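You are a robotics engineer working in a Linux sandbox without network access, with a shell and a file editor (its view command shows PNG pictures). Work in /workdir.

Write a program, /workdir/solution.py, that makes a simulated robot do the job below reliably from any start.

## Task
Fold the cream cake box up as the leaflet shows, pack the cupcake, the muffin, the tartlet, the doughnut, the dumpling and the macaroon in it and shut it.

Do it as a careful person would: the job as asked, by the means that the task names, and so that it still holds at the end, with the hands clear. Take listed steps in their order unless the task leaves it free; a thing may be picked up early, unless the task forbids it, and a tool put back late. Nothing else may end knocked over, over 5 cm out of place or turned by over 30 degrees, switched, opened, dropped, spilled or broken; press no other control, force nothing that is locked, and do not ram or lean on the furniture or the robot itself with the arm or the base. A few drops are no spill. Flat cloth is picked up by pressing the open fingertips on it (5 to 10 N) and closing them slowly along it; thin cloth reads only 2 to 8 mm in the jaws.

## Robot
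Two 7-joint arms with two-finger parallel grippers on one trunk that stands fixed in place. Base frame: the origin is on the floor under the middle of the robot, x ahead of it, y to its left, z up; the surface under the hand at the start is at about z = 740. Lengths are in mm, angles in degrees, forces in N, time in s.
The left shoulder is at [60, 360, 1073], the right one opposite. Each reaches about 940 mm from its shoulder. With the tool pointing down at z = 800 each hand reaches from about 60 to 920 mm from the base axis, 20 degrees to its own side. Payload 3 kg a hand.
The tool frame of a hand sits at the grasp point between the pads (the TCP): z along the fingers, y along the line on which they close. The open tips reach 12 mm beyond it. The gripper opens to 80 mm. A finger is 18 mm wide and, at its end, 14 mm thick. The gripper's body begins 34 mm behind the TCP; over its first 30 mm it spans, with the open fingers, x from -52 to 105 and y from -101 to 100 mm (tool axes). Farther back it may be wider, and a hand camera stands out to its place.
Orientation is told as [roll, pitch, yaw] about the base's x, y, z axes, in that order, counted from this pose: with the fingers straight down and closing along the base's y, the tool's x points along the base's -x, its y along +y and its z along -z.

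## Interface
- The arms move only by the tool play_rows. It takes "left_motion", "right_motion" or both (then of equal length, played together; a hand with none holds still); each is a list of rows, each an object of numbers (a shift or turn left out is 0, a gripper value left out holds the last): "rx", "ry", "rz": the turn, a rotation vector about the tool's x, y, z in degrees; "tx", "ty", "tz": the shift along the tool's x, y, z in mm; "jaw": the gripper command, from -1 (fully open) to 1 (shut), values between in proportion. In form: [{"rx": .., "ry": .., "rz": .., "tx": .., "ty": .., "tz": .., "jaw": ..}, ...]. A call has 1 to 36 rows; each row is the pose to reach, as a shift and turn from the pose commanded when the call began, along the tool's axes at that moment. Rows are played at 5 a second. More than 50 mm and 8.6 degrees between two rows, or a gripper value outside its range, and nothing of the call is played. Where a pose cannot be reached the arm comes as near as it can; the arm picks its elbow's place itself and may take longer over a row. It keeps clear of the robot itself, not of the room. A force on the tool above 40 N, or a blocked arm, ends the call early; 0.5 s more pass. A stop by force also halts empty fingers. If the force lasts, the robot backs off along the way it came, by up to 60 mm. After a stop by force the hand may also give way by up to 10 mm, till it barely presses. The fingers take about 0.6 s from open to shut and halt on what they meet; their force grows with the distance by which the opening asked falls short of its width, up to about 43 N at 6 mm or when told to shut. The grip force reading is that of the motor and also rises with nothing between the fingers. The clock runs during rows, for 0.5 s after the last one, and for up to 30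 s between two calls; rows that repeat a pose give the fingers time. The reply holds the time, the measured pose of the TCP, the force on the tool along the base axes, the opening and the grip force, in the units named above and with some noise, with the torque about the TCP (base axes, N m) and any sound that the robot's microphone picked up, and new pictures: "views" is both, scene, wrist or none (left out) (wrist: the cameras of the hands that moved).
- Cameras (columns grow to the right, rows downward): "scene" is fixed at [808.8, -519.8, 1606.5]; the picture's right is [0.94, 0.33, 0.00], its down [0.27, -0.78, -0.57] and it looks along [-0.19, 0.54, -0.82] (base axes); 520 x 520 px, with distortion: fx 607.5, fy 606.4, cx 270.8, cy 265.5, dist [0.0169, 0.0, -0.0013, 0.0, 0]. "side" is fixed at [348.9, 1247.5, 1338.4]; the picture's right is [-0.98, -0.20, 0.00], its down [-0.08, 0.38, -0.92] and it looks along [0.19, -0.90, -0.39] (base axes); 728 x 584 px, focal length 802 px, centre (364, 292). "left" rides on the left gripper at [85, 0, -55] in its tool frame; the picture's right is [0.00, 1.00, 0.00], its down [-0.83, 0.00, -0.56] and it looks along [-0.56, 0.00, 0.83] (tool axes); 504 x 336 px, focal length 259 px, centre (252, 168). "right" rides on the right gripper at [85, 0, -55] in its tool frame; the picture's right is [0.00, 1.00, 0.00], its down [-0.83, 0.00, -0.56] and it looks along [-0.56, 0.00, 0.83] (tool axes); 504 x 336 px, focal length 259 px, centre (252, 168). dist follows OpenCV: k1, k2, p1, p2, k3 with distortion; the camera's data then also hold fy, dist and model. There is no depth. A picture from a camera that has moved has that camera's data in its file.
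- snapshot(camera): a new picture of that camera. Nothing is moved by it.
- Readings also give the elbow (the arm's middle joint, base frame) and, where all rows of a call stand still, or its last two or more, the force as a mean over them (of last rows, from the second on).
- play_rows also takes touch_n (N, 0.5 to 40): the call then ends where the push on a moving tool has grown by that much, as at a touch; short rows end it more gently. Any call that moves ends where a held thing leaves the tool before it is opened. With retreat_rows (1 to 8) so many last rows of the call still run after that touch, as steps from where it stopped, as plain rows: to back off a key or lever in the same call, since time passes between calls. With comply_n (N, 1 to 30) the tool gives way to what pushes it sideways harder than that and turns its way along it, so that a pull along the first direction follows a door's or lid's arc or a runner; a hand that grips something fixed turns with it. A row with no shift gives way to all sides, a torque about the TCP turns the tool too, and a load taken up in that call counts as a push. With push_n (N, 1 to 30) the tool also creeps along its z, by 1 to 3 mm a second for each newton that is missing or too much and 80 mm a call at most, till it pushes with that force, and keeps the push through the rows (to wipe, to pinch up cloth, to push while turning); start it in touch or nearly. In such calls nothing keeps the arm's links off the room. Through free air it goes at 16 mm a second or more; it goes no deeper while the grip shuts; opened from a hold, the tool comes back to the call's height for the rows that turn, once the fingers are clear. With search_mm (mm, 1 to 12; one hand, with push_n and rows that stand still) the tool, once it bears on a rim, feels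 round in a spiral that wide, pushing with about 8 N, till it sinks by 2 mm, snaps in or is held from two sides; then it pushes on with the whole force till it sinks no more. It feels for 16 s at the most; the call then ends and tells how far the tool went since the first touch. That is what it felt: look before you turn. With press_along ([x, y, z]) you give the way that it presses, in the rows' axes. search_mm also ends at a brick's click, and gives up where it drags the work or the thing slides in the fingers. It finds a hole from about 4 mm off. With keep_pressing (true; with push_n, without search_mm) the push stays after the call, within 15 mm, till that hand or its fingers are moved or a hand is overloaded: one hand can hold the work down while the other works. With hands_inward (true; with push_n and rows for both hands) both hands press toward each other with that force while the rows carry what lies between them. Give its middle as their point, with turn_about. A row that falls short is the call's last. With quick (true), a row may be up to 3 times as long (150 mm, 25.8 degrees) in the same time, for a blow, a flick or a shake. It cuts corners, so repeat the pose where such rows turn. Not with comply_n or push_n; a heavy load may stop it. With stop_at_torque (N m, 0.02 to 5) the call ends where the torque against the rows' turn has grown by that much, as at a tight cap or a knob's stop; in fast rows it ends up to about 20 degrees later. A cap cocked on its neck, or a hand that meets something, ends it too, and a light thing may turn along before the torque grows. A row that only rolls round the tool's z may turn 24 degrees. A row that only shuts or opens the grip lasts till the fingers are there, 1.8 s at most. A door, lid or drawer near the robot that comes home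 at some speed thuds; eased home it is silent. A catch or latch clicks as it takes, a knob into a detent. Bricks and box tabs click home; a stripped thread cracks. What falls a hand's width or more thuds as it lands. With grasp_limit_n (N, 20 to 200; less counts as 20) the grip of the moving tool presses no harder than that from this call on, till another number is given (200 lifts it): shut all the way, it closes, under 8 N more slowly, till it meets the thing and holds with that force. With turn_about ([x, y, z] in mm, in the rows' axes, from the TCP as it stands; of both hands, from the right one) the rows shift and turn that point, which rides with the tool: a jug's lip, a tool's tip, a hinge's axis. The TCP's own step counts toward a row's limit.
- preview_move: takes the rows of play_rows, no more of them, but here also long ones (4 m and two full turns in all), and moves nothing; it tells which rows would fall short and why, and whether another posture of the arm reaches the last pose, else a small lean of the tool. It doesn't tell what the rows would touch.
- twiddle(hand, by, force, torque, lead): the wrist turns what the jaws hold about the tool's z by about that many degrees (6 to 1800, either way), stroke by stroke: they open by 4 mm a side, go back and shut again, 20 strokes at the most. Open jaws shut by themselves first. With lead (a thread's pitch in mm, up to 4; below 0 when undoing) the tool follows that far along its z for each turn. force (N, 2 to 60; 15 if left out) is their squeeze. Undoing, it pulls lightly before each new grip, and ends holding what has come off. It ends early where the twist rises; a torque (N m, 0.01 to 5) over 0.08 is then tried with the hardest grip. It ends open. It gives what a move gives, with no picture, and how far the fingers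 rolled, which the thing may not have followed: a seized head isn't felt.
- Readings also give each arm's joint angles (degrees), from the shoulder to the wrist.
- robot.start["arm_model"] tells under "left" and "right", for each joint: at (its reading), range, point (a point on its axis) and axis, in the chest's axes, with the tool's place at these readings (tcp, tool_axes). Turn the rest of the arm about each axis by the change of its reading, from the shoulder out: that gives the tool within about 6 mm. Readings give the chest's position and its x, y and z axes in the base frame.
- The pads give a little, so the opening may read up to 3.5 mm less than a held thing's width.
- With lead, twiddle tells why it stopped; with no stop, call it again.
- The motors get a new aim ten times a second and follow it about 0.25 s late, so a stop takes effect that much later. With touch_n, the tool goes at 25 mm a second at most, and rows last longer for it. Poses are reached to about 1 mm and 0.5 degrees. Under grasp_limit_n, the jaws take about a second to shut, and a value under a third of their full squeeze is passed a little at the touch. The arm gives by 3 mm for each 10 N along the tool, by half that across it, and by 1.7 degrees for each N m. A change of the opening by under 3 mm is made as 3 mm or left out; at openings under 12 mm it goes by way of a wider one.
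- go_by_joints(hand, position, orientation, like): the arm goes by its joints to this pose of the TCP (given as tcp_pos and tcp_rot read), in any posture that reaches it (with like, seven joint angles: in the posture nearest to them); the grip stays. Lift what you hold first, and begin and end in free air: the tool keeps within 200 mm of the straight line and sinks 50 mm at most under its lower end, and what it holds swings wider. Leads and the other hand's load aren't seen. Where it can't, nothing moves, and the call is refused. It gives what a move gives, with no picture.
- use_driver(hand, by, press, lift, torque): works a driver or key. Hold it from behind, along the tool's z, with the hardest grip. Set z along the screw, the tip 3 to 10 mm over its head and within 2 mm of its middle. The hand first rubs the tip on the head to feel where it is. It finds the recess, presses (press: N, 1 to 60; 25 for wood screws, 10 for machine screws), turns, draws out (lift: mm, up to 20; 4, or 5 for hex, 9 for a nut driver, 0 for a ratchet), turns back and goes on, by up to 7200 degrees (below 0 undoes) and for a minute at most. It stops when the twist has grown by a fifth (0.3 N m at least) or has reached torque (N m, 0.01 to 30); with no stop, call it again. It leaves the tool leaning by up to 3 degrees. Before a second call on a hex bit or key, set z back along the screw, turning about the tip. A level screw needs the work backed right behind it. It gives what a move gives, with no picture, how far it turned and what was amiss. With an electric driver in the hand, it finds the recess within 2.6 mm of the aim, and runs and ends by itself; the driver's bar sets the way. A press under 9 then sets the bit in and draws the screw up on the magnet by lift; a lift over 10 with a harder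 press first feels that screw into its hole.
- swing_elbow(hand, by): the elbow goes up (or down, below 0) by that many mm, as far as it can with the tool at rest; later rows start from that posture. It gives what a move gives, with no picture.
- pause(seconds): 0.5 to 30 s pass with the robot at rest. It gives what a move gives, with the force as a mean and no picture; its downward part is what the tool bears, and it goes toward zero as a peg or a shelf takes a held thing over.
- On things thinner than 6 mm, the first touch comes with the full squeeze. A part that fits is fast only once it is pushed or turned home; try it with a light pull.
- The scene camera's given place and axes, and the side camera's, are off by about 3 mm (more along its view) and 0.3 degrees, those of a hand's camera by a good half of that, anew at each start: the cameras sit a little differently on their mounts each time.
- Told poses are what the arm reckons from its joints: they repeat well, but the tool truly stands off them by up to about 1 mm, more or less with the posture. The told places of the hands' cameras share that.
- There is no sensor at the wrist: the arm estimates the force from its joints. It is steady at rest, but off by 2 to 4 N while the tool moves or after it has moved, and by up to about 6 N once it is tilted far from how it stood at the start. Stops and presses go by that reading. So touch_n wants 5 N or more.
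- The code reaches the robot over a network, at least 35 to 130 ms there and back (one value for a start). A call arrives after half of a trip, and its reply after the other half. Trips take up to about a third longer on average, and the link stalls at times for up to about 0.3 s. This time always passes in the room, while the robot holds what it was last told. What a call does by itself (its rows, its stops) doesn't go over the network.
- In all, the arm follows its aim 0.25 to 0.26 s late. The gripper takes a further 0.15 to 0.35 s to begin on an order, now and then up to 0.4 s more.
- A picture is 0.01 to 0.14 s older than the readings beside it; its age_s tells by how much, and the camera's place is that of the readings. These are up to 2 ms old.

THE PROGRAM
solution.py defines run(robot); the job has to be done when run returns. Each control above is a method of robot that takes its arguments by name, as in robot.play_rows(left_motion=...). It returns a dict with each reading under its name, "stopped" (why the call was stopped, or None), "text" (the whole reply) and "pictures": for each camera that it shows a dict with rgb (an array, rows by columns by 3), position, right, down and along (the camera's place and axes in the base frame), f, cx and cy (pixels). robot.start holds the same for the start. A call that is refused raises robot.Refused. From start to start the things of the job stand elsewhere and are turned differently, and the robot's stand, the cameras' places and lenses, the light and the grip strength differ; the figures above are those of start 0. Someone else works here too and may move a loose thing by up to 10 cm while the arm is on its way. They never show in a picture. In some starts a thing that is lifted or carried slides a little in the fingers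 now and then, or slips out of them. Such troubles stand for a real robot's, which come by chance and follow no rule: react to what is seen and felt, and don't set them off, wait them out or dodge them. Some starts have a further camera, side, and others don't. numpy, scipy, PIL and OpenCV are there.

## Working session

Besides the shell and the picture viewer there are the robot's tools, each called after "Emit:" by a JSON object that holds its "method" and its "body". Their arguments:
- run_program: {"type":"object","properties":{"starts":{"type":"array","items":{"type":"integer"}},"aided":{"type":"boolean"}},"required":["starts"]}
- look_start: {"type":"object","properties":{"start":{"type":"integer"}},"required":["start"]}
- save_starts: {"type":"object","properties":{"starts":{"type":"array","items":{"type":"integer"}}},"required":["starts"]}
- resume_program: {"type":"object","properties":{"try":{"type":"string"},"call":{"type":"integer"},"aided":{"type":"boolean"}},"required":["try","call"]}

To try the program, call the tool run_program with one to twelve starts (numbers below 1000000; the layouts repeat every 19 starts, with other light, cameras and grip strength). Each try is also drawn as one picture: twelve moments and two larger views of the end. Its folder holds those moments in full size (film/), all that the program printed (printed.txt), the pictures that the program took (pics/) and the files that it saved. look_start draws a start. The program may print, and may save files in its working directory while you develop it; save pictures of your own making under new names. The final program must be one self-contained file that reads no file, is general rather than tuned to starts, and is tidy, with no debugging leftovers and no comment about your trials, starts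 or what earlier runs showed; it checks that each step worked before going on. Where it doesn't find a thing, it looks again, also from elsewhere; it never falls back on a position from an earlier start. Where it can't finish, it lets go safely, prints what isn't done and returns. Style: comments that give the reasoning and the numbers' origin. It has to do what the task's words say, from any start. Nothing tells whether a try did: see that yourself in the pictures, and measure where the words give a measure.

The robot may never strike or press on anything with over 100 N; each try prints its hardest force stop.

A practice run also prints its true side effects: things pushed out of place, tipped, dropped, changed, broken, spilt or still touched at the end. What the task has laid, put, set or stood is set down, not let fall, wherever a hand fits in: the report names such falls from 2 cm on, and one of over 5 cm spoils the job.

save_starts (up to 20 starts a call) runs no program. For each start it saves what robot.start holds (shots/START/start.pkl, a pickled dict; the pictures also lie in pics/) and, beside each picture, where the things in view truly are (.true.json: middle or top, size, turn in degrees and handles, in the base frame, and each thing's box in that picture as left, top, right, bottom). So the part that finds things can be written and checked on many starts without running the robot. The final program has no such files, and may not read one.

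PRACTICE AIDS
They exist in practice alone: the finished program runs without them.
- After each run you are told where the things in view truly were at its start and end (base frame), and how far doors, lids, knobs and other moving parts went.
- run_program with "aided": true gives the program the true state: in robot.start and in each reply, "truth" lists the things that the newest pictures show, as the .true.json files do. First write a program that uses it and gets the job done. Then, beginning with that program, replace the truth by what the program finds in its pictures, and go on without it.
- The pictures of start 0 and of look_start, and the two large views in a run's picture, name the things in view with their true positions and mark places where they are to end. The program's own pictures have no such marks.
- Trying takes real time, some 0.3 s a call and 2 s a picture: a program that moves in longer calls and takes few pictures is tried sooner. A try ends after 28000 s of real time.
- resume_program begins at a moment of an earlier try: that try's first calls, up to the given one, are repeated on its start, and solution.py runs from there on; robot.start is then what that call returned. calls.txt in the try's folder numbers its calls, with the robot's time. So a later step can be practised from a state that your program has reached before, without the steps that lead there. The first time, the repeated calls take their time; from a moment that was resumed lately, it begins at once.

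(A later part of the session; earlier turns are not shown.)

```bash
cd /workdir && wc -l src/*.py && cat src/a_head.py src/b_box.py src/c_arm.py
```

```text
   62 src/a_head.py
   98 src/b_box.py
  244 src/c_arm.py
  273 src/d_sight.py
  167 src/e_plan.py
  139 src/f_look.py
  457 src/g_fold.py
  135 src/h_pack.py
  102 src/i_shut.py
   72 src/j_job.py
   14 src/z_run.py
 1763 total
"""Fold the cake box, pack the six pastries and shut the lid."""
import heapq
import re
from collections import namedtuple
from contextlib import suppress
from functools import lru_cache
from itertools import islice, permutations, product

import cv2
import numpy as np
from scipy import ndimage, signal
from scipy.spatial import KDTree
from scipy.spatial.transform import Rotation

HANDS = ('left', 'right')
OTHER = {'left': 'right', 'right': 'left'}
UP = np.array([0.0, 0.0, 1.0])
DOWNWARD = np.diag([-1.0, 1.0, -1.0])      # the tool's axes at roll, pitch and yaw 0
TABLE = 740.0

Pose = namedtuple('Pose', 'p R w')         # TCP, tool axes as columns, opening of the jaws


class Setback(Exception):
    """A step has gone wrong; it can be tried again after a fresh look."""


class Dropped(Setback):
    """The hand does not hold what it should."""


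class Unfinished(Exception):
    """A step has failed too often."""


def unit(v):
    v = np.asarray(v, float)
    return v / max(np.linalg.norm(v), 1e-12)


def cos_sin(degrees):
    return np.cos(np.radians(degrees)), np.sin(np.radians(degrees))


def bearing(v):
    return np.degrees(np.arctan2(v[1], v[0]))


def wrap(degrees):
    return (degrees + 180) % 360 - 180


def turn(axis, degrees):
    x, y, z = unit(axis)
    c, s = cos_sin(degrees)
    K = np.array([[0, -z, y], [z, 0, -x], [-y, x, 0]])
    return np.eye(3) + s * K + (1 - c) * K @ K


def shifted(pose, by):
    return pose._replace(p=pose.p + by)


# ---------------------------------------------------------------------------- the box
# Box frame: the origin is on the table under the middle of the floor, v points to the lid,
# u to the right side (away from the robot), z up. The cut is measured off the flat blank.
CARD = 2.8
Panel = namedtuple('Panel', 'parent hinge out length outline')


def make_panels():
    panels = {}

    def add(name, parent, hinge, out, length, outline):
        panels[name] = Panel(parent, np.r_[hinge, CARD / 2], np.r_[out, 0.0], length, np.array(outline, float))

    def across(half):
        return half + [(-u, v) for u, v in reversed(half)]

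    add('floor', None, (0, 0), (0, 1), 0, across([(99, -76.5), (99, 76.5)]))
    add('front wall', 'floor', (0, -76.5), (0, -1), 43.1, across([(99, -119.6), (99, -76.5)]))
    add('wall top', 'front wall', (0, -119.6), (0, -1), 6.7, across([(96, -126.3), (96, -119.6)]))
    add('inner wall', 'wall top', (0, -126.3), (0, -1), 41.3, across([(93.5, -167.6), (96, -126.3)]))
    add('back wall', 'floor', (0, 76.5), (0, 1), 43.2, across([(99, 76.5), (99, 119.7)]))
    add('lid', 'back wall', (0, 119.7), (0, 1), 143.8, across([(94.4, 119.7), (94.4, 263.5)]))
    add('lid flap', 'lid', (0, 263.5), (0, 1), 35.5, across([(89, 263.5), (77, 299)]))
    for side, s in (('left', -1), ('right', 1)):
        def mirror(outline):
            return [(s * u, v) for u, v in outline][::s]
        add(side + ' side', 'floor', (s * 99, 0), (s, 0), 43,
            mirror([(99, -74.5), (142, -74.5), (142, 74.5), (99, 74.5)]))
        add(side + ' front ear', side + ' side', (s * 120, -73.3), (0, -1), 56.1,
            mirror([(101, -73.3), (101, -129.4), (129, -129.4), (140, -110), (140, -73.3)]))
        add(side + ' back ear', side + ' side', (s * 120, 73.3), (0, 1), 51.7,
            mirror([(101, 73.3), (140, 73.3), (140, 104), (129.5, 125), (101, 125)]))
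        add(side + ' lid wing', 'lid', (s * 94.4, 205), (s, 0), 35.4,
            mirror([(94.4, 126), (108, 131.5), (121, 146), (129.8, 167), (129.8, 244), (94.4, 257)]))
    return panels


PANELS = make_panels()
FRONT = ('front wall', 'wall top', 'inner wall')
LOCKED = (90, 85, 95)                      # these creases' angles with the tabs in their slots
TRAY = {**dict(zip(FRONT, LOCKED)), 'left side': 89, 'right side': 89, 'left front ear': 90, 'right front ear': 90}
TABS = [np.array([(38, -167.6), (40, -170.7), (68, -170.7), (70, -167.6)]) * [s, 1] for s in (-1, 1)]    # on the inner wall


def along_outline(outline, spacing):
    """Points at about that spacing round a closed outline."""
    return np.vstack([np.linspace(a, b, int(np.linalg.norm(b - a) / spacing) + 1, endpoint=False)
                      for a, b in zip(outline, np.roll(outline, -1, 0))])


class Box:
    """Where the box lies and how far each crease is folded."""

    def __init__(self, x, y, yaw, angles=None):
        self.origin = np.array([x, y, TABLE])
        self.yaw = yaw
        self.axes = turn(UP, yaw)
        self.angles = dict(angles or dict.fromkeys(PANELS, 0.0))

    def bent(self, angles):
        return Box(*self.origin[:2], self.yaw, {**self.angles, **angles})

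    def slope(self):
        """How far the lid has come round in all; 180 is shut."""
        return self.angles['back wall'] + self.angles['lid']

    def point(self, u, v, z=0.0):
        return self.origin + self.axes @ [u, v, z]

    def heading(self, degrees):
        return self.axes @ [*cos_sin(degrees), 0]

    def local(self, p):
        return (p - self.origin) @ self.axes

    def frame(self, name):
        """Turn and shift that take a panel from the flat blank to the base frame."""
        panel = PANELS[name]
        if panel.parent is None:
            return self.axes, self.origin
        R, t = self.frame(panel.parent)
        fold = turn([panel.out[1], -panel.out[0], 0], self.angles[name])
        return R @ fold, t + R @ (panel.hinge - fold @ panel.hinge)

    def crease(self, name):
        """A crease's middle, the way in which its panel points when flat, and the way in which it folds."""
        panel = PANELS[name]
        R, t = self.frame(panel.parent)
        return R @ panel.hinge + t, R @ panel.out, R[:, 2]

    def place(self, name, flat, z=CARD / 2):
        R, t = self.frame(name)
        return np.c_[flat, np.full(len(flat), z)] @ R.T + t

    def rim(self, spacing=10):
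        return np.vstack([self.place(name, along_outline(panel.outline, spacing)) for name, panel in PANELS.items()])


# ---------------------------------------------------------------------------- hands and arms
TIP = 12.0             # the fingertips' end along the tool's z
HALF_FINGER = 8.75     # half a finger's width
FINGER = 14.0          # a fingertip's thickness
# The hand as boxes (x, y and z from-to in tool axes): body, plug, camera with its arm, wrist.
BODY = [(-31, 31, -45, 45, -105, -34), (-26, 26, -80, 80, -105, -34), (-20, 20, -102, 102, -110, -34),
        (-52, -28, -22, 22, -77, -42), (72, 110, -16, 16, -80, -47), (30, 75, -7, 7, -95, -65),
        (-44, 44, -44, 44, -230, -105), (-45, 0, 40, 80, -150, -105), (-12, 12, -84, -44, -126, -105)]
# The whole arm as spheres: on the hand (x, y, z, radius), on the forearm, which bulges to one
# side (back from the wrist, sideways, radius), and two at the elbow.
HAND_BALLS = np.array([(0, y, -72, 42) for y in (-72, -25, 25, 72)] + [(90, 0, -63, 28), (0, -45, -10, 28), (0, 45, -10, 28)]
                      + [(0, 0, z, 47) for z in (-140, -175, -210, -245)])
FOREARM_BALLS = np.array([(0, -9, 52), (0, 35, 52), (0, 82, 50), (50, 95, 34), (95, 88, 32), (140, 80, 32),
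                          (180, 50, 44), (220, 0, 56), (275, 0, 56), (330, 0, 56)])
RADII = np.r_[HAND_BALLS[:, 3], FOREARM_BALLS[:, 2], 62, 62]


def hand_boxes(opening, fingers=True):
    """Middles and half sizes of the boxes that make up a hand."""
    boxes = list(BODY)
    for a, b, top, end in ((0, FINGER, -7, TIP), (5, 22, -21, -7), (11, 26, -41, -21)) if fingers else ():
        a, b = a + opening / 2, b + opening / 2
        boxes += [(-9, 9, a, b, top, end), (-9, 9, -b, -a, top, end)]
    boxes = np.array(boxes, float).reshape(-1, 3, 2)
    return boxes.mean(2), np.diff(boxes)[..., 0] / 2


@lru_cache(None)
def hand_skin(opening):
    points = []
    for middle, half in zip(*hand_boxes(opening)):
        grid = np.stack(np.meshgrid(*[np.linspace(-1, 1, int(h / 9) + 2) for h in half]), -1).reshape(-1, 3)
        points.append(middle + grid[(abs(grid) == 1).any(1)] * half)
    return np.vstack(points)


def hand_points(pose):
    return hand_skin(round(pose.w)) @ pose.R.T + pose.p


def hand_gap(pose, points, fingers=True):
    """Least distance from a hand to some points; 60 stands for anything more."""
    local = (points - pose.p) @ pose.R
    local = local[(abs(local - [30, 0, -110]) < [142, 162, 182]).all(1)]
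    if not len(local):
        return 60.0
    middle, half = hand_boxes(pose.w, fingers)
    d = abs(local[:, None] - middle) - half
    return min(60.0, (np.linalg.norm(np.maximum(d, 0), axis=2) + np.minimum(d.max(2), 0)).min())


def lean_and_yaw(R):
    """An orientation as a yaw followed by a lean (a level rotation vector)."""
    axis = np.array([R[1, 2], -R[0, 2], 0])
    lean = unit(axis) * np.arctan2(np.linalg.norm(axis), -R[2, 2])
    return lean, bearing((R[1, 1] - R[0, 0], -R[1, 0] - R[0, 1]))


class Arm:
    """One arm's kinematics after robot.start['arm_model'], for many poses at once."""

    def __init__(self, start, hand):
        model = start['arm_model'][hand]
        axes, origin = np.array(start['chest axes']).T, np.array(start['chest position'])
        self.at, self.range = np.radians(model['at']), np.radians(model['range'])
        self.points = np.array(model['point']) @ axes.T + origin
        self.axes = np.array([unit(axes @ a) for a in model['axis']])
        self.tool = Pose(axes @ model['tcp'] + origin, axes @ np.array(model['tool_axes']).T, 80)
        self.shoulder = self.points[0]

    def forward(self, q):
        R, t = np.tile(np.eye(3), (len(q), 1, 1)), np.zeros((len(q), 3))
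        points, axes = [], []
        for i, (point, axis) in enumerate(zip(self.points, self.axes)):
            points.append(R @ point + t)
            axes.append(R @ axis)
            R = R @ Rotation.from_rotvec(np.outer(q[:, i] - self.at[i], axis)).as_matrix()
            t = points[-1] - R @ point
        return R @ self.tool.p + t, R @ self.tool.R, np.stack(points, 1), np.stack(axes, 1)

    def easy_yaw(self, p):
        """The yaw at which the last joint stands in the middle of its range."""
        return bearing(p - self.shoulder) + np.sign(self.axes[6, 2]) * np.degrees(self.range[6].mean())

    def twist(self, pose):
        return wrap(lean_and_yaw(pose.R)[1] - self.easy_yaw(pose.p))

    def yaw(self, pose):
        """A pose's yaw, counted the way round that the last joint can go."""
        return self.easy_yaw(pose.p) + self.twist(pose)

    def carried(self, pose, p):
        """The pose taken to another place without turning the last joint."""
        return Pose(p, turn(UP, bearing(p - self.shoulder) - bearing(pose.p - self.shoulder)) @ pose.R, pose.w)

    def solve(self, poses, joints):
        """For each pose: whether it is in reach with 4 degrees to spare, and the arm's spheres there."""
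        p, R = np.array([pose.p for pose in poses]), np.array([pose.R for pose in poses])
        q = np.tile(np.radians(joints), (len(p), 1))
        tcp, tool, _, _ = self.forward(q[:1])
        now = Pose(tcp[0], tool[0], 0)
        swing = np.radians(bearing((p - self.shoulder).T) - bearing(now.p - self.shoulder))
        q[:, 0] += np.sign(self.axes[0, 2]) * swing
        q[:, 6] += np.sign(self.axes[6, 2]) * (np.radians(np.array([self.yaw(x) for x in poses]) - self.yaw(now)) - swing)
        low, high = (self.range + np.radians([4, -4])).T
        low[3] = np.radians(36)            # the arm is stretched out at 27 degrees
        free = np.ones_like(q)             # a joint at its limit leaves the work to the others
        for _ in range(30):
            tcp, tool, points, axes = self.forward(q)
            error = np.c_[(p - tcp) / 300, Rotation.from_matrix(R @ tool.transpose(0, 2, 1)).as_rotvec()]
            size = np.linalg.norm(error, axis=1)
            J = np.concatenate([np.cross(axes, tcp[:, None] - points) / 300, axes], 2) * free[..., None]
            error *= np.minimum(1, 0.3 / (size + 1e-9))[:, None]
            step = J @ np.linalg.solve(J.transpose(0, 2, 1) @ J + 2e-3 * np.eye(6), error[..., None])
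            q = np.clip(q + free * step[..., 0], low, high)
            free = np.where((q > low) & (q < high), 1, 0.15)
        wrist, elbow = points[:, 5], points[:, 3]
        back = axes[:, 4] * np.sign((axes[:, 4] * (elbow - wrist)).sum(1))[:, None]
        spheres = ([tcp + tool @ ball[:3] for ball in HAND_BALLS]
                   + [wrist + a * back - b * axes[:, 5] for a, b, _ in FOREARM_BALLS]
                   + [elbow + k * axes[:, 3] for k in (-50, 50)])
        return size < 0.003, np.stack(spheres, 1)

    def give(self, p, force):
        """How far past its true place the tool must be aimed to exert this force (mm per N, as felt)."""
        R = turn(UP, bearing(p - self.shoulder))
        return R @ np.array([[0.3, 0, 0.17], [0, 0.55, 0], [0.17, 0, 0.5]]) @ R.T @ force


def arm_gap(a, b):
    """Least distance between two arms' spheres; leading axes are kept."""
    d = np.linalg.norm(a[..., :, None, :] - b[..., None, :, :], axis=-1)
    d[..., :9, :9] = np.inf                # hand against hand is left to the finer boxes
    return (d - RADII[:, None] - RADII).min((-1, -2))


def told(base, poses):
    """Poses as the robot wants them: shifts and turns from a base pose, in its axes."""
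    rows, last = [], np.zeros(3)
    for pose in poses:
        spin = Rotation.from_matrix(base.R.T @ pose.R).as_rotvec(degrees=True)
        last = min((spin, spin - 360 * unit(spin)), key=lambda r: np.linalg.norm(r - last))
        values = np.r_[(pose.p - base.p) @ base.R, last, np.clip(1 - pose.w / 40, -1, 1)]
        rows.append(dict(zip(('tx', 'ty', 'tz', 'rx', 'ry', 'rz', 'jaw'), values.tolist())))
    return rows


class Motion:
    """Plays poses given in the base frame and keeps track of what is commanded."""

    def __init__(self, robot):
        self.robot = robot
        self.reply = robot.start
        self.clicks = 0
        self.arms = {hand: Arm(robot.start, hand) for hand in HANDS}
        self.aim = {hand: self.pose(hand) for hand in HANDS}

    def pose(self, hand):
        R = Rotation.from_euler('xyz', self.reply[hand + '_tcp_rot'], degrees=True).as_matrix() @ DOWNWARD
        return Pose(np.array(self.reply[hand + '_tcp_pos'], float), R, self.reply[hand + '_grip_width'])

    def force(self, hand):
        return np.array(self.reply[hand + '_wrist_force'], float)

    def solve(self, hand, poses):
        return self.arms[hand].solve(poses, self.reply[hand + '_joint angles'])

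    def rows(self, hand, way, step=45, start=None, degrees=7):
        """Cuts a way into rows of at most so many mm and degrees."""
        arm, rows, a = self.arms[hand], [], start or self.aim[hand]
        for b in way:
            leans = np.array([lean_and_yaw(x.R)[0] for x in (a, b)])
            yaws = np.array([arm.yaw(a), arm.yaw(b)])
            angle = np.hypot(np.degrees(np.linalg.norm(leans[1] - leans[0])), yaws[1] - yaws[0])
            n = int(np.ceil(max(np.linalg.norm(b.p - a.p) / step, angle / degrees, 1) - 1e-6))
            for k in np.arange(1, n + 1) / n:
                mix = np.array([1 - k, k])
                R = Rotation.from_rotvec(mix @ leans).as_matrix() @ turn(UP, mix @ yaws) @ DOWNWARD
                rows.append(Pose(a.p + k * (b.p - a.p), R, b.w))
            a = b
        return rows

    def braked(self, hand, rows):
        """Adds rows so that the fingertips slow down to 10 mm/s as they near the table: a blow grows with speed."""
        eased = [self.aim[hand]]
        for pose in rows:
            while True:
                high, low = (hand_points(x)[:, 2].min() - TABLE for x in (eased[-1], pose))
                parts = (high - low) / max(2.05, (high - 6) / 2.5)
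                if parts <= 1:
                    break
                eased.append(Pose(eased[-1].p + (pose.p - eased[-1].p) / (parts + 0.05), pose.R, pose.w))
            eased.append(pose)
        return eased[1:]

    def play(self, ways, step=45, **options):
        """Takes one hand or both along their ways. A stop, or a row that falls short, is a setback."""
        rows = {hand: self.braked(hand, self.rows(hand, way, step)) for hand, way in ways.items()}
        count, first = max(map(len, rows.values())), 0
        rows = {hand: poses + [poses[-1]] * (count - len(poses)) for hand, poses in rows.items()}
        while first < count:
            motion = {hand + '_motion': told(self.aim[hand], poses[first:first + 36]) for hand, poses in rows.items()}
            reply = self.robot.play_rows(**motion, **options)
            ended = re.search(r'stopped in row (\d+)', reply['text'])
            first = min(count, first + (max(1, int(ended[1])) if ended else 36))
            self.aim.update({hand: poses[first - 1] for hand, poses in rows.items()})
            self.take(reply, rows)

    def rehearse(self, legs):
        """Asks the robot whether its arms could make these moves, one after the other."""
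        states = [dict(self.aim)]
        for hand, way in legs:
            states += [{**states[-1], hand: pose} for pose in self.rows(hand, way, 500, states[-1][hand], 80)]
        motion = {hand + '_motion': told(self.aim[hand], [state[hand] for state in states[1:37]]) for hand, _ in legs}
        try:
            return 'short' not in self.robot.preview_move(**motion)['text']
        except self.robot.Refused:
            return False

    def reckon_anew(self, hand):
        """An unloaded hand stands within about a millimetre and half a degree of what is commanded."""
        aim, pose = self.aim[hand], self.pose(hand)
        if np.linalg.norm(pose.p - aim.p) > 1.7 or abs(pose.R - aim.R).max() > 0.015:
            self.aim[hand] = pose._replace(w=aim.w)

    def take(self, reply, moved=()):
        self.reply = reply
        self.clicks += reply['text'].count('click')
        trouble = reply['stopped'] or ('a pose was out of reach' if 'out of reach' in reply['text'] else '')
        if trouble:
            # The robot now holds the poses that it got to; an overload also lets the other hand go slack.
            for hand in HANDS:
                if hand in moved or np.linalg.norm(self.force(hand)) < 14:
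                    self.reckon_anew(hand)
            # A light grip is often taken for a lost one; the pictures tell whether it is.
            if 'left the tool' not in trouble:
                raise Setback(trouble)

    def move(self, hand, way, step=45, **options):
        self.play({hand: way}, step, **options)

    def wait(self, seconds):
        self.take(self.robot.pause(seconds=seconds))
```

```bash
cd /workdir && cat src/d_sight.py
```

```text
# ---------------------------------------------------------------------------- seeing
# Everything is found by its silhouette against the green table. A shape is a list of convex
# parts, each given by its corners; a placing is x, y and yaw.
PASTRIES = 6
CUP = 23.0             # radius of the pastries' paper cups at their rim
CUP_HEIGHT = 22.0
# How far a camera may sit from where it is said to: mm and degrees, in its own axes.
MOUNT_SPREAD = {True: [1.7, 1.7, 2.5, 0.17, 0.17, 0.17], False: [3, 3, 6, 0.3, 0.3, 0.3]}


def circle(radius, z, count=24):
    c, s = cos_sin(np.arange(count) * 360 / count)
    return np.c_[radius * c, radius * s, np.full(count, z)]


def placed(points, x, y, yaw=0.0):
    return points @ turn(UP, yaw).T + [x, y, TABLE]


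def grid(*axes):
    return np.stack(np.meshgrid(*axes, indexing='ij'), -1).reshape(-1, len(axes)).astype(float)


def board(rise, across):
    """Points on the leaflet, which leans back from the middle of its foot."""
    rise, across = grid(rise, across).T
    return np.c_[rise * 153, across * 212.5, rise * 265]


def box_shape(box):
    parts = [(name, panel.outline) for name, panel in PANELS.items()] + [('inner wall', tab) for tab in TABS]
    return [box.place(name, np.vstack([outline, outline]), np.repeat([0, CARD], len(outline))) for name, outline in parts]


def pastry_shape(x, y):
    return [placed(np.vstack([circle(17.5, 0), circle(CUP, CUP_HEIGHT), circle(12, 27)]), x, y)]


class View:
    """A picture with its camera, and which of its pixels show the table."""

    def __init__(self, name, picture, mount):
        self.name, self.picture, self.mount = name, picture, mount
        self.axes = np.array([picture[k] for k in ('right', 'down', 'along')], float)
        self.rgb = cv2.GaussianBlur(np.asarray(picture['rgb'], np.float32), (0, 0), 0.7) + 2
        red, green, blue = np.moveaxis(self.rgb, 2, 0)
        # Each camera has its own colour cast, so the table's tint is taken from the picture. On the
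        # log scale of green over red, white things lie 0.25 below it and the table's shadows 0.08.
        tint, warmth = np.log(green / red), np.log(green / blue)
        likely = (tint + warmth > 0.36) & (tint > 0.05) & (green > 25)
        usual = [np.median(x[likely]) if likely.mean() > 0.02 else 0.2 for x in (tint, warmth)]
        table = (tint > usual[0] - 0.12) & (abs(warmth - usual[1]) < 0.35) & (green > 18)
        self.table = cv2.medianBlur(table.astype(np.uint8), 3).astype(np.float32)
        # About 0 on card in any light, and linear in a blend of colours, so blur doesn't shift its steps.
        self.greenness = green - np.exp(usual[0] - 0.28) * red

    def project(self, points, mount=None):
        """Pixels of points in the base frame; those behind the lens get NaN."""
        mount = self.mount if mount is None else mount
        d = ((points - self.picture['position']) @ self.axes.T - mount[:3]) @ turn(mount[3:], np.linalg.norm(mount[3:]))
        depth = np.where(d[..., 2] > 15, d[..., 2], np.nan)
        x, y = d[..., 0] / depth, d[..., 1] / depth
        if self.picture.get('dist') is not None:
            k1, k2, p1, p2, k3 = self.picture['dist']
            r = np.minimum(x * x + y * y, 1)
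            grow = 1 + r * (k1 + r * (k2 + r * k3)) + 2 * (p1 * y + p2 * x)
            x, y = x * grow + p2 * r, y * grow + p1 * r
        f = self.picture['f']
        return np.stack([f * x + self.picture['cx'], (self.picture.get('fy') or f) * y + self.picture['cy']], -1) - 0.5

    def read(self, image, pixels, outside=np.nan):
        rows, columns = np.nan_to_num([pixels[..., 1], pixels[..., 0]], nan=-9)
        return ndimage.map_coordinates(image, [rows, columns], order=1, cval=outside)

    def silhouette(self, shape, pixels):
        """Points round a shape, as mixes of two corners each and as pixels, and a step outward from each
        of them. That step is a pixel, or 0.75 mm for what is close to the lens."""
        cover, edges = np.zeros(self.table.shape, np.float32), [np.zeros((0, 2), int)]
        for part in np.split(np.arange(len(pixels)), np.cumsum([len(part) for part in shape])[:-1]):
            if np.isfinite(pixels[part]).all():
                hull = part[cv2.convexHull(pixels[part].astype(np.float32), returnPoints=False).ravel()]
                cv2.fillConvexPoly(cover, np.round(8 * pixels[hull]).astype(np.int32), 1, shift=3)
                edges.append(np.c_[hull, np.roll(hull, -1)])
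        edges = np.vstack(edges)
        along = pixels[edges[:, 1]] - pixels[edges[:, 0]]
        lengths = np.linalg.norm(along, axis=1)
        ends = np.cumsum(lengths)
        way = np.arange(1, lengths.sum(), 3.0)
        i = np.searchsorted(ends, way)
        mix = np.zeros((len(i), len(pixels)))
        share = (ends[i] - way) / lengths[i]
        mix[np.arange(len(i))[:, None], edges[i]] = np.c_[share, 1 - share]
        distance = np.linalg.norm(mix @ np.vstack(shape) - self.picture['position'], axis=1)
        outward = along[i, ::-1] * [1, -1] * (np.maximum(1, 0.75 * self.picture['f'] / distance) / lengths[i])[:, None]
        points = mix @ np.nan_to_num(pixels)
        free = self.read(cover, points + 2.5 * outward) < 0.1
        return mix[free], points[free], outward[free]

    def edges(self, points, outward, reach):
        """How far from each point a thing gives way to the table; NaN if it doesn't within that reach."""
        steps = np.arange(-reach - 2, reach + 2.1, 0.5)
        table = self.read(self.table, points[:, None] + steps[:, None] * outward[:, None])
        found = (table[:, :-8] < 0.3) & (table[:, 3:-5] < 0.5) & (table[:, 4:-4] >= 0.5) & (table[:, 8:] > 0.7)
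        nearest = steps[4:-4][np.argmin(np.where(found, abs(steps[4:-4]), 99), axis=1)]
        steps = nearest[:, None] + np.arange(-2.5, 2, 0.5)
        slope = np.diff(self.read(self.greenness, points[:, None] + steps[..., None] * outward[:, None]))
        weight = np.maximum(slope, 0.01) ** 2
        return np.where(found.any(1), (weight * (steps[:, 1:] - 0.25)).sum(1) / weight.sum(1), np.nan)

    def verdict(self, shape, reach=2):
        """At how many points of a shape's silhouette there is an edge, and at how many there is bare table."""
        _, points, outward = self.silhouette(shape, self.project(np.vstack(shape)))
        near = np.nan_to_num(1 - (self.edges(points, outward, reach) / (reach + 1)) ** 2)
        return np.array([near.sum(), (self.read(self.table, points - reach * outward) > 0.5).sum()])


def agreement(views, shape, reach=2):
    return sum(view.verdict(shape, reach) for view in views) @ [1, -1]


def borne_out(views, shape, reach=4):
    edges, bare = sum(view.verdict(shape, reach) for view in views)
    return bare <= 0.15 * edges


def fit(views, shape_of, start, spread, reaches=(10, 7, 4, 3, 3), mounts=False):
    """Adjusts the numbers that make a shape, each known to about `spread`, till its silhouette lies on the
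    pictures' edges. With `mounts` the cameras' seats are adjusted too."""
    cameras = {view.name: view.mount for view in views} if mounts else {}
    count = len(start)
    spread = np.concatenate([spread] + [MOUNT_SPREAD[name in HANDS] for name in cameras])
    x = np.concatenate([start, *cameras.values()])
    start = np.r_[start, np.zeros(6 * len(cameras))]
    shape = shape_of(x[:count])

    def pixels_of(x):
        corners, seats = np.vstack(shape_of(x[:count])), dict(zip(cameras, x[count:].reshape(-1, 6)))
        return np.array([view.project(corners, seats.get(view.name)) for view in views])

    for reach in reaches:
        pixels = pixels_of(x)
        slopes = np.nan_to_num(np.stack([pixels_of(x + 0.01 * step) - pixels for step in np.eye(len(x))], -1) / 0.01)
        A, b = [np.diag(1 / spread)], [(start - x) / spread]
        for view, corners, slope in zip(views, pixels, slopes):
            mix, points, outward = view.silhouette(shape, corners)
            off = view.edges(points, outward, reach)
            # Neighbouring points err alike, so each counts little; far ones may be some other thing's edge.
            weight = np.nan_to_num(0.7 / np.sqrt(1 + (3 * off / reach) ** 2))
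            A.append(np.einsum('nk,nkp,n->np', outward, np.tensordot(mix, slope, 1), weight / (outward ** 2).sum(1)))
            b.append(np.nan_to_num(off) * weight)
        x = x + np.linalg.lstsq(np.vstack(A), np.concatenate(b), rcond=None)[0]
    for mount, seat in zip(cameras.values(), x[count:].reshape(-1, 6)):
        mount[:] = seat
    return x[:count]


def search(views, inside, outside, around, span, strictness=1):
    """The placing near `around` that puts the inside points off the table's green and the outside ones on it."""
    points = np.vstack([inside, outside])
    sign = np.r_[np.full(len(inside), -strictness / len(inside)), np.full(len(outside), 1 / len(outside))]
    step = np.array([20.0, 20.0, 8.0])
    for _ in range(3):
        xs, ys, yaws = (middle + s * np.arange(-np.ceil(w / s), np.ceil(w / s) + 1) for middle, w, s in zip(around, span, step))
        shifts = grid(xs, ys, [0])[:, None]
        scores = sum(np.array([view.read(soft, view.project(placed(points, 0, 0, yaw) + shifts), 0) @ sign for yaw in yaws])
                     for view in views for soft in [cv2.GaussianBlur(view.table, (0, 0), step[0] / 5)])
        k, i = np.unravel_index(np.argmax(scores), scores.shape)
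        around, span, step = np.r_[shifts[i, 0, :2], yaws[k]], 1.5 * step, step / 2.5
    return around


def search_box(views, box, span):
    home = Box(0, 0, 0, box.angles)
    inside, outside, footprint = [], [], []
    for name, panel in PANELS.items():
        rim = along_outline(panel.outline, 40)
        outward = np.sign(rim - panel.outline.mean(0))
        inside.append(home.place(name, rim - 5 * outward))
        outside.append(home.place(name, rim + 9 * outward))
        footprint.append(home.place(name, panel.outline)[:, :2].astype(np.float32))
    outside = [p for p in np.vstack(outside) if all(cv2.pointPolygonTest(f, tuple(p[:2]), True) < -4 for f in footprint)]
    placing = search(views, np.vstack(inside) - home.origin, outside - home.origin, [*box.origin[:2], box.yaw], span)
    return Box(*placing, box.angles)


def fit_box(views, box, creases=(), **options):
    def box_of(x):
        return Box(*x[:3], {**box.angles, **dict(zip(creases, x[3:]))})

    start = np.r_[box.origin[:2], box.yaw, [box.angles[name] for name in creases]]
    return box_of(fit(views, lambda x: box_shape(box_of(x)), start, np.r_[6, 6, 3, [10] * len(creases)], **options))


def ear_angle(views, box, name):
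    """A folded ear has card behind it, but its cut edge shows as a thin dark line."""
    outline = PANELS[name].outline
    rim = along_outline(outline, 3)
    rim = rim[(abs(rim[:, 0]) > abs(outline[:, 0]).min() + 4) & (abs(rim[:, 1]) > abs(outline[:, 1]).min() + 12)]
    angles = np.arange(24, 106, 1.5)       # outside this range lie the edges of its neighbours
    points = np.array([box.bent({name: angle}).place(name, rim) for angle in angles])
    score = 0
    for view in views:
        light = np.log(view.rgb[..., 1])
        lines = cv2.morphologyEx(light, cv2.MORPH_BLACKHAT, np.ones((5, 5), np.uint8))
        score = score + np.minimum(view.read(lines, view.project(points), 0), 0.15).mean(1)
    return angles[np.argmax(ndimage.gaussian_filter1d(score, 1.5))]


def find_leaflet(views, box):
    face = board(np.linspace(0.04, 0.96, 5), np.linspace(-0.95, 0.95, 9))
    around = np.vstack([grid([-10], np.linspace(-200, 200, 12), [0]), grid([0, 30, 60], [-222, 222], [0])])
    placing = search(views, face, around, [*box.origin[:2] + [250, 0], 0], (200, 400, 48), 4)
    return fit(views, lambda x: [placed(board([0, 1], [-1, 1]), *x)], placing, [10, 10, 4])


def plan_view(view, z):
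    """Where a picture shows table, drawn as a plan at that height, on the points of PLAN."""
    return view.read(view.table, view.project(PLAN + UP * (TABLE + z)), 0)


PLAN_STEP = 4
PLAN = grid(np.arange(150, 1150, PLAN_STEP), np.arange(-700, 900, PLAN_STEP), [0]).reshape(250, 400, 3)


def find_table(views):
    """The outline of the table top, as far as it is seen."""
    seen = np.max([ndimage.binary_opening(plan_view(view, 0) > 0.5, iterations=4) for view in views], 0)
    labels = ndimage.label(ndimage.binary_dilation(seen, iterations=8))[0] * seen
    top = PLAN[labels == 1 + np.argmax(np.bincount(labels.ravel(), minlength=2)[1:])]
    return cv2.convexHull(top[:, :2].astype(np.float32))[:, 0]


def find_pastries(views, taken, known):
    """Round things of a cup's size with table all round them, the surest first, away from the points `taken`
    by other things. Those `known` from before needn't be in sight."""
    radius = np.hypot(*(np.mgrid[-8:9, -8:9] * PLAN_STEP))
    disc, ring = (mask / mask.sum() for mask in (radius <= CUP - 5, (radius >= CUP + 3) & (radius <= CUP + 9)))
    votes = []
    for view in views:
        # A camera that sees bare table there speaks against it; one whose sight is barred says nothing.
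        table = plan_view(view, CUP_HEIGHT)
        votes.append(np.maximum(cv2.filter2D(table, -1, ring) - 0.25, 0) - 3 * cv2.filter2D(table, -1, disc))
    votes += [0.55 * np.exp(-(np.linalg.norm(PLAN[..., :2] - p, axis=2) / 10) ** 2) for p in known]
    score, found = np.sum(votes, 0), []
    while score.max() > 0.4 and len(found) < PASTRIES:
        p = PLAN[np.unravel_index(np.argmax(score), score.shape)]
        if np.linalg.norm((taken - p)[:, :2], axis=1).min() > CUP - 5:
            found.append(p[:2])
        score[np.linalg.norm(PLAN - p, axis=2) < 1.7 * CUP] = 0
    return found


def find_boxed(views, box, share=0.45):
    """The pastries in the box: on a plan of it, the edges of colour run round in a circle at a cup's rim."""
    plan = grid(np.arange(-110, 111), np.arange(-90, 91), [CARD + CUP_HEIGHT]).reshape(221, 181, 3) @ box.axes.T + box.origin
    spokes = grid(np.arange(-24, 25), np.arange(-24, 25)).reshape(49, 49, 2) @ [1, 1j]
    ring, scores = (abs(abs(spokes) - 21) < 2) * np.exp(-2j * np.angle(spokes)), []
    for view in views:
        colour = np.log([view.read(channel, view.project(plan)) for channel in np.moveaxis(view.rgb, 2, 0)])
        along_u, along_v = np.nan_to_num(np.gradient(ndimage.gaussian_filter(colour, (0, 1, 1)), axis=(1, 2)))
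        run = ((along_u + 1j * along_v) ** 2).sum(0)       # squared, a step up and a step down count alike
        scores.append(signal.fftconvolve(run / (abs(run) + 0.001), ring / abs(ring).sum(), 'same').real)
    score, found = (np.mean(scores, 0) + np.max(scores, 0)) / 2, []
    while score.max() > share:             # creases and shadows make up less than a third of a circle
        found.append(plan[np.unravel_index(np.argmax(score), score.shape)][:2])
        score[np.linalg.norm(plan[..., :2] - found[-1], axis=2) < 1.7 * CUP] = 0
    return found[:PASTRIES]


def bare_share(views, points):
    """The largest share of these points through which one camera sees the table."""
    return max(view.read(view.table, view.project(points), 0).mean() for view in views)
```

```bash
cd /workdir && cat src/e_plan.py src/f_look.py
```

```text
# ---------------------------------------------------------------------------- keeping clear
Option = namedtuple('Option', 'hand poses cost how')    # one way to do a stroke; it begins at poses[0]
ARM_ROOM = 10          # the elbows' places are foreseen only roughly
HAND_ROOM = 14
THING_ROOM = 6
HOVER = 62             # fingertips this high pass over the walls


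def upright(yaw, pitch=0):
    """The tool with level jaws; a pitch above 0 raises its camera."""
    return turn(UP, yaw) @ DOWNWARD @ turn([0, 1, 0], pitch)


def tip_at(point, R, opening, across=0.0):
    """The pose that puts the lowest edge of the fingertips at a point, `across` from their middle."""
    x = -HALF_FINGER * np.sign(np.round(R[2, 0], 2))
    return Pose(point - R @ [x, across, TIP], R, opening)


def at_height(pose, z):
    return shifted(pose, UP * (z - pose.p[2]))


def crossing(a, b):
    """A cost for hands that pass over to each other's side, where they bar each other's way."""
    left, right = (a, b) if a.hand == 'left' else (b, a)
    return (max(0, right.poses[0].p[1] - left.poses[0].p[1] + 20) / 35) ** 2


def roomy(gaps, wanted):
    """Whether a way keeps its distance, or at least comes no nearer than its ends are."""
    return min(gaps) >= min(wanted, gaps[0] - 2, gaps[-1] - 2)


class Planner(Motion):
    """Chooses among poses, and finds ways to them, so that nothing is touched but the work."""

    def __init__(self, robot):
        super().__init__(robot)
        self.box = None
        self.things = np.zeros((0, 3))      # points on whatever else stands on the table

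    def standing(self, boxes=None, spacing=10):
        rim = np.vstack([box.rim(spacing) for box in boxes or [self.box]])
        return rim[rim[:, 2] > TABLE + 7]

    def effort(self, hand, pose):
        arm = self.arms[hand]
        return abs(arm.yaw(pose) - arm.yaw(self.aim[hand])) / 200 + np.linalg.norm(pose.p - self.aim[hand].p) / 600

    def in_reach(self, options):
        """The options that are in reach, and their arms' spheres."""
        kept, spheres = [], []
        for hand in HANDS:
            own = [x for x in options if x.hand == hand and abs(self.arms[hand].twist(x.poses[0])) < 157]
            if own:
                ok, arm = self.solve(hand, [pose for option in own for pose in option.poses])
                ok = ok.reshape(len(own), -1).all(1)
                kept += [option._replace(cost=option.cost + self.effort(hand, option.poses[0]))
                         for option, good in zip(own, ok) if good]
                spheres += list(arm.reshape(len(own), -1, *arm.shape[1:])[ok])
        return kept, spheres

    def clear_of_things(self, options, walls):
        kept = []
        for option in options:
            gap = min(hand_gap(pose, self.things) for pose in option.poses)
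            if gap > THING_ROOM and min(hand_gap(pose, walls, False) for pose in option.poses) > 1:
                kept.append(option._replace(cost=option.cost + max(0, 20 - gap) / 5))
        return kept

    def pairs(self, strokes, holds, pair_cost, boxes):
        """Yields strokes and holds, the cheapest first, that get along while the card takes the shapes in `boxes`."""
        walls, rim = self.standing(boxes), boxes[0].rim()
        fixed = rim[(rim[:, 2] > TABLE + 7) & (np.linalg.norm(boxes[-1].rim() - rim, axis=1) < 1)]
        strokes, stroke_arms = self.in_reach(self.clear_of_things(strokes, fixed))
        holds, hold_arms = self.in_reach([hold for hold in holds if any(x.hand != hold.hand for x in strokes)])
        ranked = [(stroke.cost + hold.cost + cost, False, i, j)
                  for (i, stroke), (j, hold) in product(enumerate(strokes), enumerate(holds))
                  if hold.hand != stroke.hand and (cost := pair_cost(stroke, hold) + crossing(stroke, hold)) < 10]
        heapq.heapify(ranked)
        skins = {}
        while ranked:
            cost, checked, i, j = heapq.heappop(ranked)
            if checked:
                yield strokes[i], holds[j]
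                continue
            if j not in skins:
                pose = holds[j].poses[0]
                free = (all(hand_gap(shifted(pose, UP * z), walls) > 3 for z in (4, 15, 30, 45))
                        and hand_gap(pose, self.things) > HAND_ROOM)
                skins[j] = hand_points(pose) if free else None
            if skins[j] is None:
                continue
            arms = arm_gap(stroke_arms[i], hold_arms[j][:1]).min()
            hands = min(hand_gap(pose, skins[j]) for pose in strokes[i].poses) if arms > ARM_ROOM else 0
            if hands > HAND_ROOM:
                heapq.heappush(ranked, (cost + max(0, 60 - arms) / 12 + max(0, 30 - hands) / 8, True, i, j))

    def route(self, hand, start, goal, other, pinch):
        """Rows from pose to pose past the other hand: over the walls, and if need be round the arm's own side."""
        arm, home = self.arms[hand], self.home(hand, start).p
        other_arm, skin = self.solve(OTHER[hand], [other])[1], hand_points(other)
        things = np.vstack([self.things, self.standing()])
        # After a stroke it isn't known yet how high the card stands, so a hand that is to go up does so first.
        wanted = 60 * (goal.p[2] > TABLE + 200)
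        for side, rise in sorted(product((0, 0.3, 0.6, 1), (0, 60, 150, 260)), key=lambda k: 400 * k[0] + abs(k[1] - wanted)):
            a, b = (at_height(x, max(x.p[2], TABLE + HOVER + TIP + rise)) for x in (start, goal))
            way = [a] + [arm.carried(x, x.p + side * (home - x.p) * [1, 1, 0]) for x in (a, b)] + [b, goal]
            way = [x for x, before in zip(way, [start] + way)
                   if not (np.allclose(x.p, before.p) and np.allclose(x.R, before.R))]
            way = [x._replace(w=start.w) if x is a else x for x in way] or [goal]
            poses = [start] + self.rows(hand, way, 18, start)
            ok, spheres = self.solve(hand, poses)
            if ((~ok[np.argmax(ok):]).sum() < 2 + pinch and roomy(arm_gap(spheres, other_arm), ARM_ROOM - pinch)
                    and roomy([hand_gap(pose, skin) for pose in poses], HAND_ROOM + 8 - pinch)
                    and roomy([hand_gap(pose, things) for pose in poses], THING_ROOM + 6 - pinch)):
                return way
        return None

    def home(self, hand, like):
        """A place to wait, ahead of the arm's own shoulder and higher than the open lid."""
        arm = self.arms[hand]
        level = like._replace(R=upright(arm.yaw(like) - 0.15 * arm.twist(like)))
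        return arm.carried(level, np.array([arm.shoulder[0] + 370, 1.15 * arm.shoulder[1], TABLE + 280]))

    def legs(self, goals, keep=(), pinch=0):
        """Moves, one hand at a time, to the goals; a hand that is not to keep still may step aside first.
        To get out of a tight spot, the margins are cut by `pinch` mm."""
        free = [hand for hand in HANDS if hand not in keep]
        for aside, order in product([()] + [(hand,) for hand in free] + list(permutations(free, 2)), permutations(goals)):
            at, legs = {hand: self.pose(hand) if hand in keep else self.aim[hand] for hand in HANDS}, []
            for hand, goal in ([(hand, self.home(hand, goals.get(hand, at[hand]))) for hand in aside]
                               + [(hand, goals[hand]) for hand in order]):
                way = self.route(hand, at[hand], goal, at[OTHER[hand]], pinch)
                if way is None:
                    break
                at[hand] = goal
                legs.append((hand, way))
            else:
                if self.rehearse(legs):
                    return legs
        return None

    def follow(self, legs):
        """The arms lag and cut corners, so they dwell after rising and before coming down."""
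        for hand, way in legs:
            top = way[-2] if len(way) > 1 else self.aim[hand]
            self.move(hand, way[:-1][:1] + way[:-1] + [top] * 2 + self.rows(hand, way[-1:], 22, top))

    def unwind(self):
        """A wrist that has passed its straight pose may have flipped over. Only a move by the joints undoes that."""
        for hand in HANDS:
            with suppress(Setback):
                self.move(hand, [at_height(self.aim[hand], TABLE + 300)], 20)
        for hand in HANDS:
            with suppress(Setback, self.robot.Refused):
                self.take(self.robot.go_by_joints(hand=hand, position=self.home(hand, self.aim[hand]).p.tolist(),
                                                  orientation=[0, 0, 0], like=self.robot.start['arm_model'][hand]['at']))
            self.reckon_anew(hand)

    def travel(self, hand, goal, keep=()):
        legs = self.legs({hand: goal}, keep) or self.legs({hand: goal}, keep, 9)
        if legs is None:
            raise Setback(f'there is no free way for the {hand} hand')
        self.follow(legs)

# ---------------------------------------------------------------------------- keeping track
CAMERAS = ('scene',) + HANDS               # the side camera isn't always there


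class Watcher(Planner):
    """Looks where everything is and how far the creases are folded."""

    def __init__(self, robot):
        super().__init__(robot)
        self.mounts = {name: np.zeros(6) for name in CAMERAS}
        self.table = None
        self.leaflet = np.zeros((0, 3))
        self.loose = []                     # pastries on the table
        self.boxed = []                     # pastries in the box
        self.guesses = []                   # what the last stroke may have made of the creases
        self.holder = None

    def views(self, *names):
        return [View(name, self.robot.snapshot(camera=name)['pictures'][name], self.mounts[name]) for name in names]

    def let_go(self):
        if self.holder:
            hand, self.holder = self.holder.hand, None
            here = self.pose(hand)._replace(w=self.aim[hand].w)
            self.move(hand, [here, shifted(here, 8 * UP)], 4)

    def look_from(self, goals):
        legs = self.legs(goals) or self.legs(goals, pinch=9) or self.legs(goals, pinch=20)
        if legs is None:
            self.unwind()
            raise Setback('the arms were in a tangle')
        self.follow(legs)
        self.wait(0.5)
        for hand in goals:
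            self.reckon_anew(hand)
        return self.views('scene', *goals)

    def look_out(self):
        """Both hands draw back over the ends of the box and look along it, so that no camera's sight is barred."""
        self.let_go()
        middle = self.box.point(0, 30, 300 if self.box.angles['back wall'] > 30 else 235)
        return self.look_from({'left': Pose(middle + [0, 200, 0], upright(-90), 80),
                               'right': Pose(middle + [0, -230, 0], upright(90), 80)})

    def look_round(self, reach):
        """Pictures from high up, `reach` mm ahead of the shoulders, that take in the whole table."""
        homes = {hand: self.home(hand, self.aim[hand]).p for hand in HANDS}
        return self.look_from({hand: Pose(np.array([self.arms[hand].shoulder[0] + reach, 0.7 * p[1], TABLE + 330]), upright(0), 80)
                               for hand, p in homes.items()})

    def survey(self):
        """Finds everything. The flat blank also serves as a target that shows how the cameras sit."""
        def blank_in(views):
            # From afar, the blank's two ends look much alike.
            both = [fit_box(views, search_box(views, Box(570, 100, yaw), (280, 400, 88))) for yaw in (0, 180)]
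            return max(both, key=lambda box: agreement(views, box_shape(box), 4))

        views = [View(name, self.robot.start['pictures'][name], self.mounts[name]) for name in CAMERAS]
        self.box = blank_in(views)
        self.note_leaflet(views)
        views = views[1:] + self.look_round(300)[1:] + self.look_out()
        self.box = fit_box(views, blank_in(views), mounts=True)
        if not borne_out(views, box_shape(self.box)):
            raise Setback('the blank is not to be seen')
        self.note_leaflet(views)
        self.table = find_table(views)
        self.note_pastries(views)

    def note_leaflet(self, views):
        self.things = self.leaflet = placed(board(np.linspace(0, 1, 16), np.linspace(-1, 1, 22)), *find_leaflet(views, self.box))

    def pastries_in(self, views):
        card = [self.box.place(name, k * along_outline(panel.outline, 10) + (1 - k) * panel.outline.mean(0))
                for name, panel in PANELS.items() for k in (1, 0.7, 0.4, 0.1)]
        return find_pastries(views, np.vstack(card + [self.leaflet]), self.loose)

    def note_pastries(self, views):
        self.loose = self.pastries_in(views)[:PASTRIES - len(self.boxed)]
        self.avoid(self.loose + self.boxed)

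    def strike_off(self, views):
        """Forgets the pastries that are seen to be gone, and tells how many they were."""
        count = len(self.loose)
        self.loose = [p for p in self.loose if bare_share(views, placed(circle(14, 15), *p)) < 0.3]
        self.avoid(self.loose + self.boxed)
        return count - len(self.loose)

    def avoid(self, pastries):
        self.things = np.vstack([self.leaflet] + [pastry_shape(*p)[0] for p in pastries])

    def look(self):
        """Brings all that is known up to date after a stroke."""
        def shape_at(box):
            best = max((box.bent(guess) for guess in self.guesses + [{}]), key=lambda b: agreement(views, box_shape(b), 6))
            return fit_box(views, best, [name for name, angle in best.angles.items()
                                         if name in moved and ('ear' not in name or angle < 25)])

        moved = {name for guess in self.guesses for name in guess}
        moved |= {PANELS[name].parent for name in moved if 'ear' in name}
        views = self.look_out()
        afresh = fit_box(views, search_box(views, self.box, (160, 160, 48)))
        box = max((shape_at(shape_at(x)) for x in (self.box, afresh)), key=lambda x: agreement(views, box_shape(x), 3))
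        if not borne_out(views, box_shape(box)):
            raise Setback('the box is not to be made out')
        ears = {name: ear_angle(views[1:], box, name) for name in moved if 'ear' in name and box.angles[name] >= 25}
        self.box = box.bent(ears)
        if box.angles['front wall'] > 80:
            # The wall would spring back to less if its tabs weren't in their slots.
            self.box = self.box.bent(TRAY)
            if box.slope() < 60 or len(self.boxed) < PASTRIES:
                self.boxed = find_boxed(views[1:], box)
        self.guesses = []
        self.strike_off(views)
        # Seen at a slant, anything tall may pass for a pastry, so missing ones are sought from above.
        for reach in (300, 480):
            if len(self.loose + self.boxed) < PASTRIES:
                views += self.look_round(reach)
                self.note_pastries(views)
        if self.box.slope() > 160:
            self.look_along_lid()

    def look_along_lid(self):
        """From above, a lid that is a finger's width ajar looks shut. From low behind, it then tops the front wall."""
        views = self.look_from({'left': Pose(self.box.point(0, 230, 100), upright(self.box.yaw - 90, -20), 80)})[1:]
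        boxes = [self.box.bent({'back wall': 88, 'lid': lid, 'lid flap': 85}) for lid in range(70, 95)]
        scores = np.array([agreement(views, box_shape(box)) for box in boxes])
        self.box = boxes[np.flatnonzero(scores > scores.max() - 8)[-1]]

    def confirm(self, *hands):
        """A last, close look before a hand sets to work, in case the box has been moved meanwhile."""
        views = self.views('scene', *hands)
        box = fit_box(views, self.box)
        shift = np.linalg.norm(box.rim() - self.box.rim(), axis=1).max()
        if shift > 12 or not borne_out(views, box_shape(box), 7):
            raise Setback('the box has been moved')
        if shift > 6:                       # less may be due to the arms, which hide much of it
            self.box = box
        return views
```

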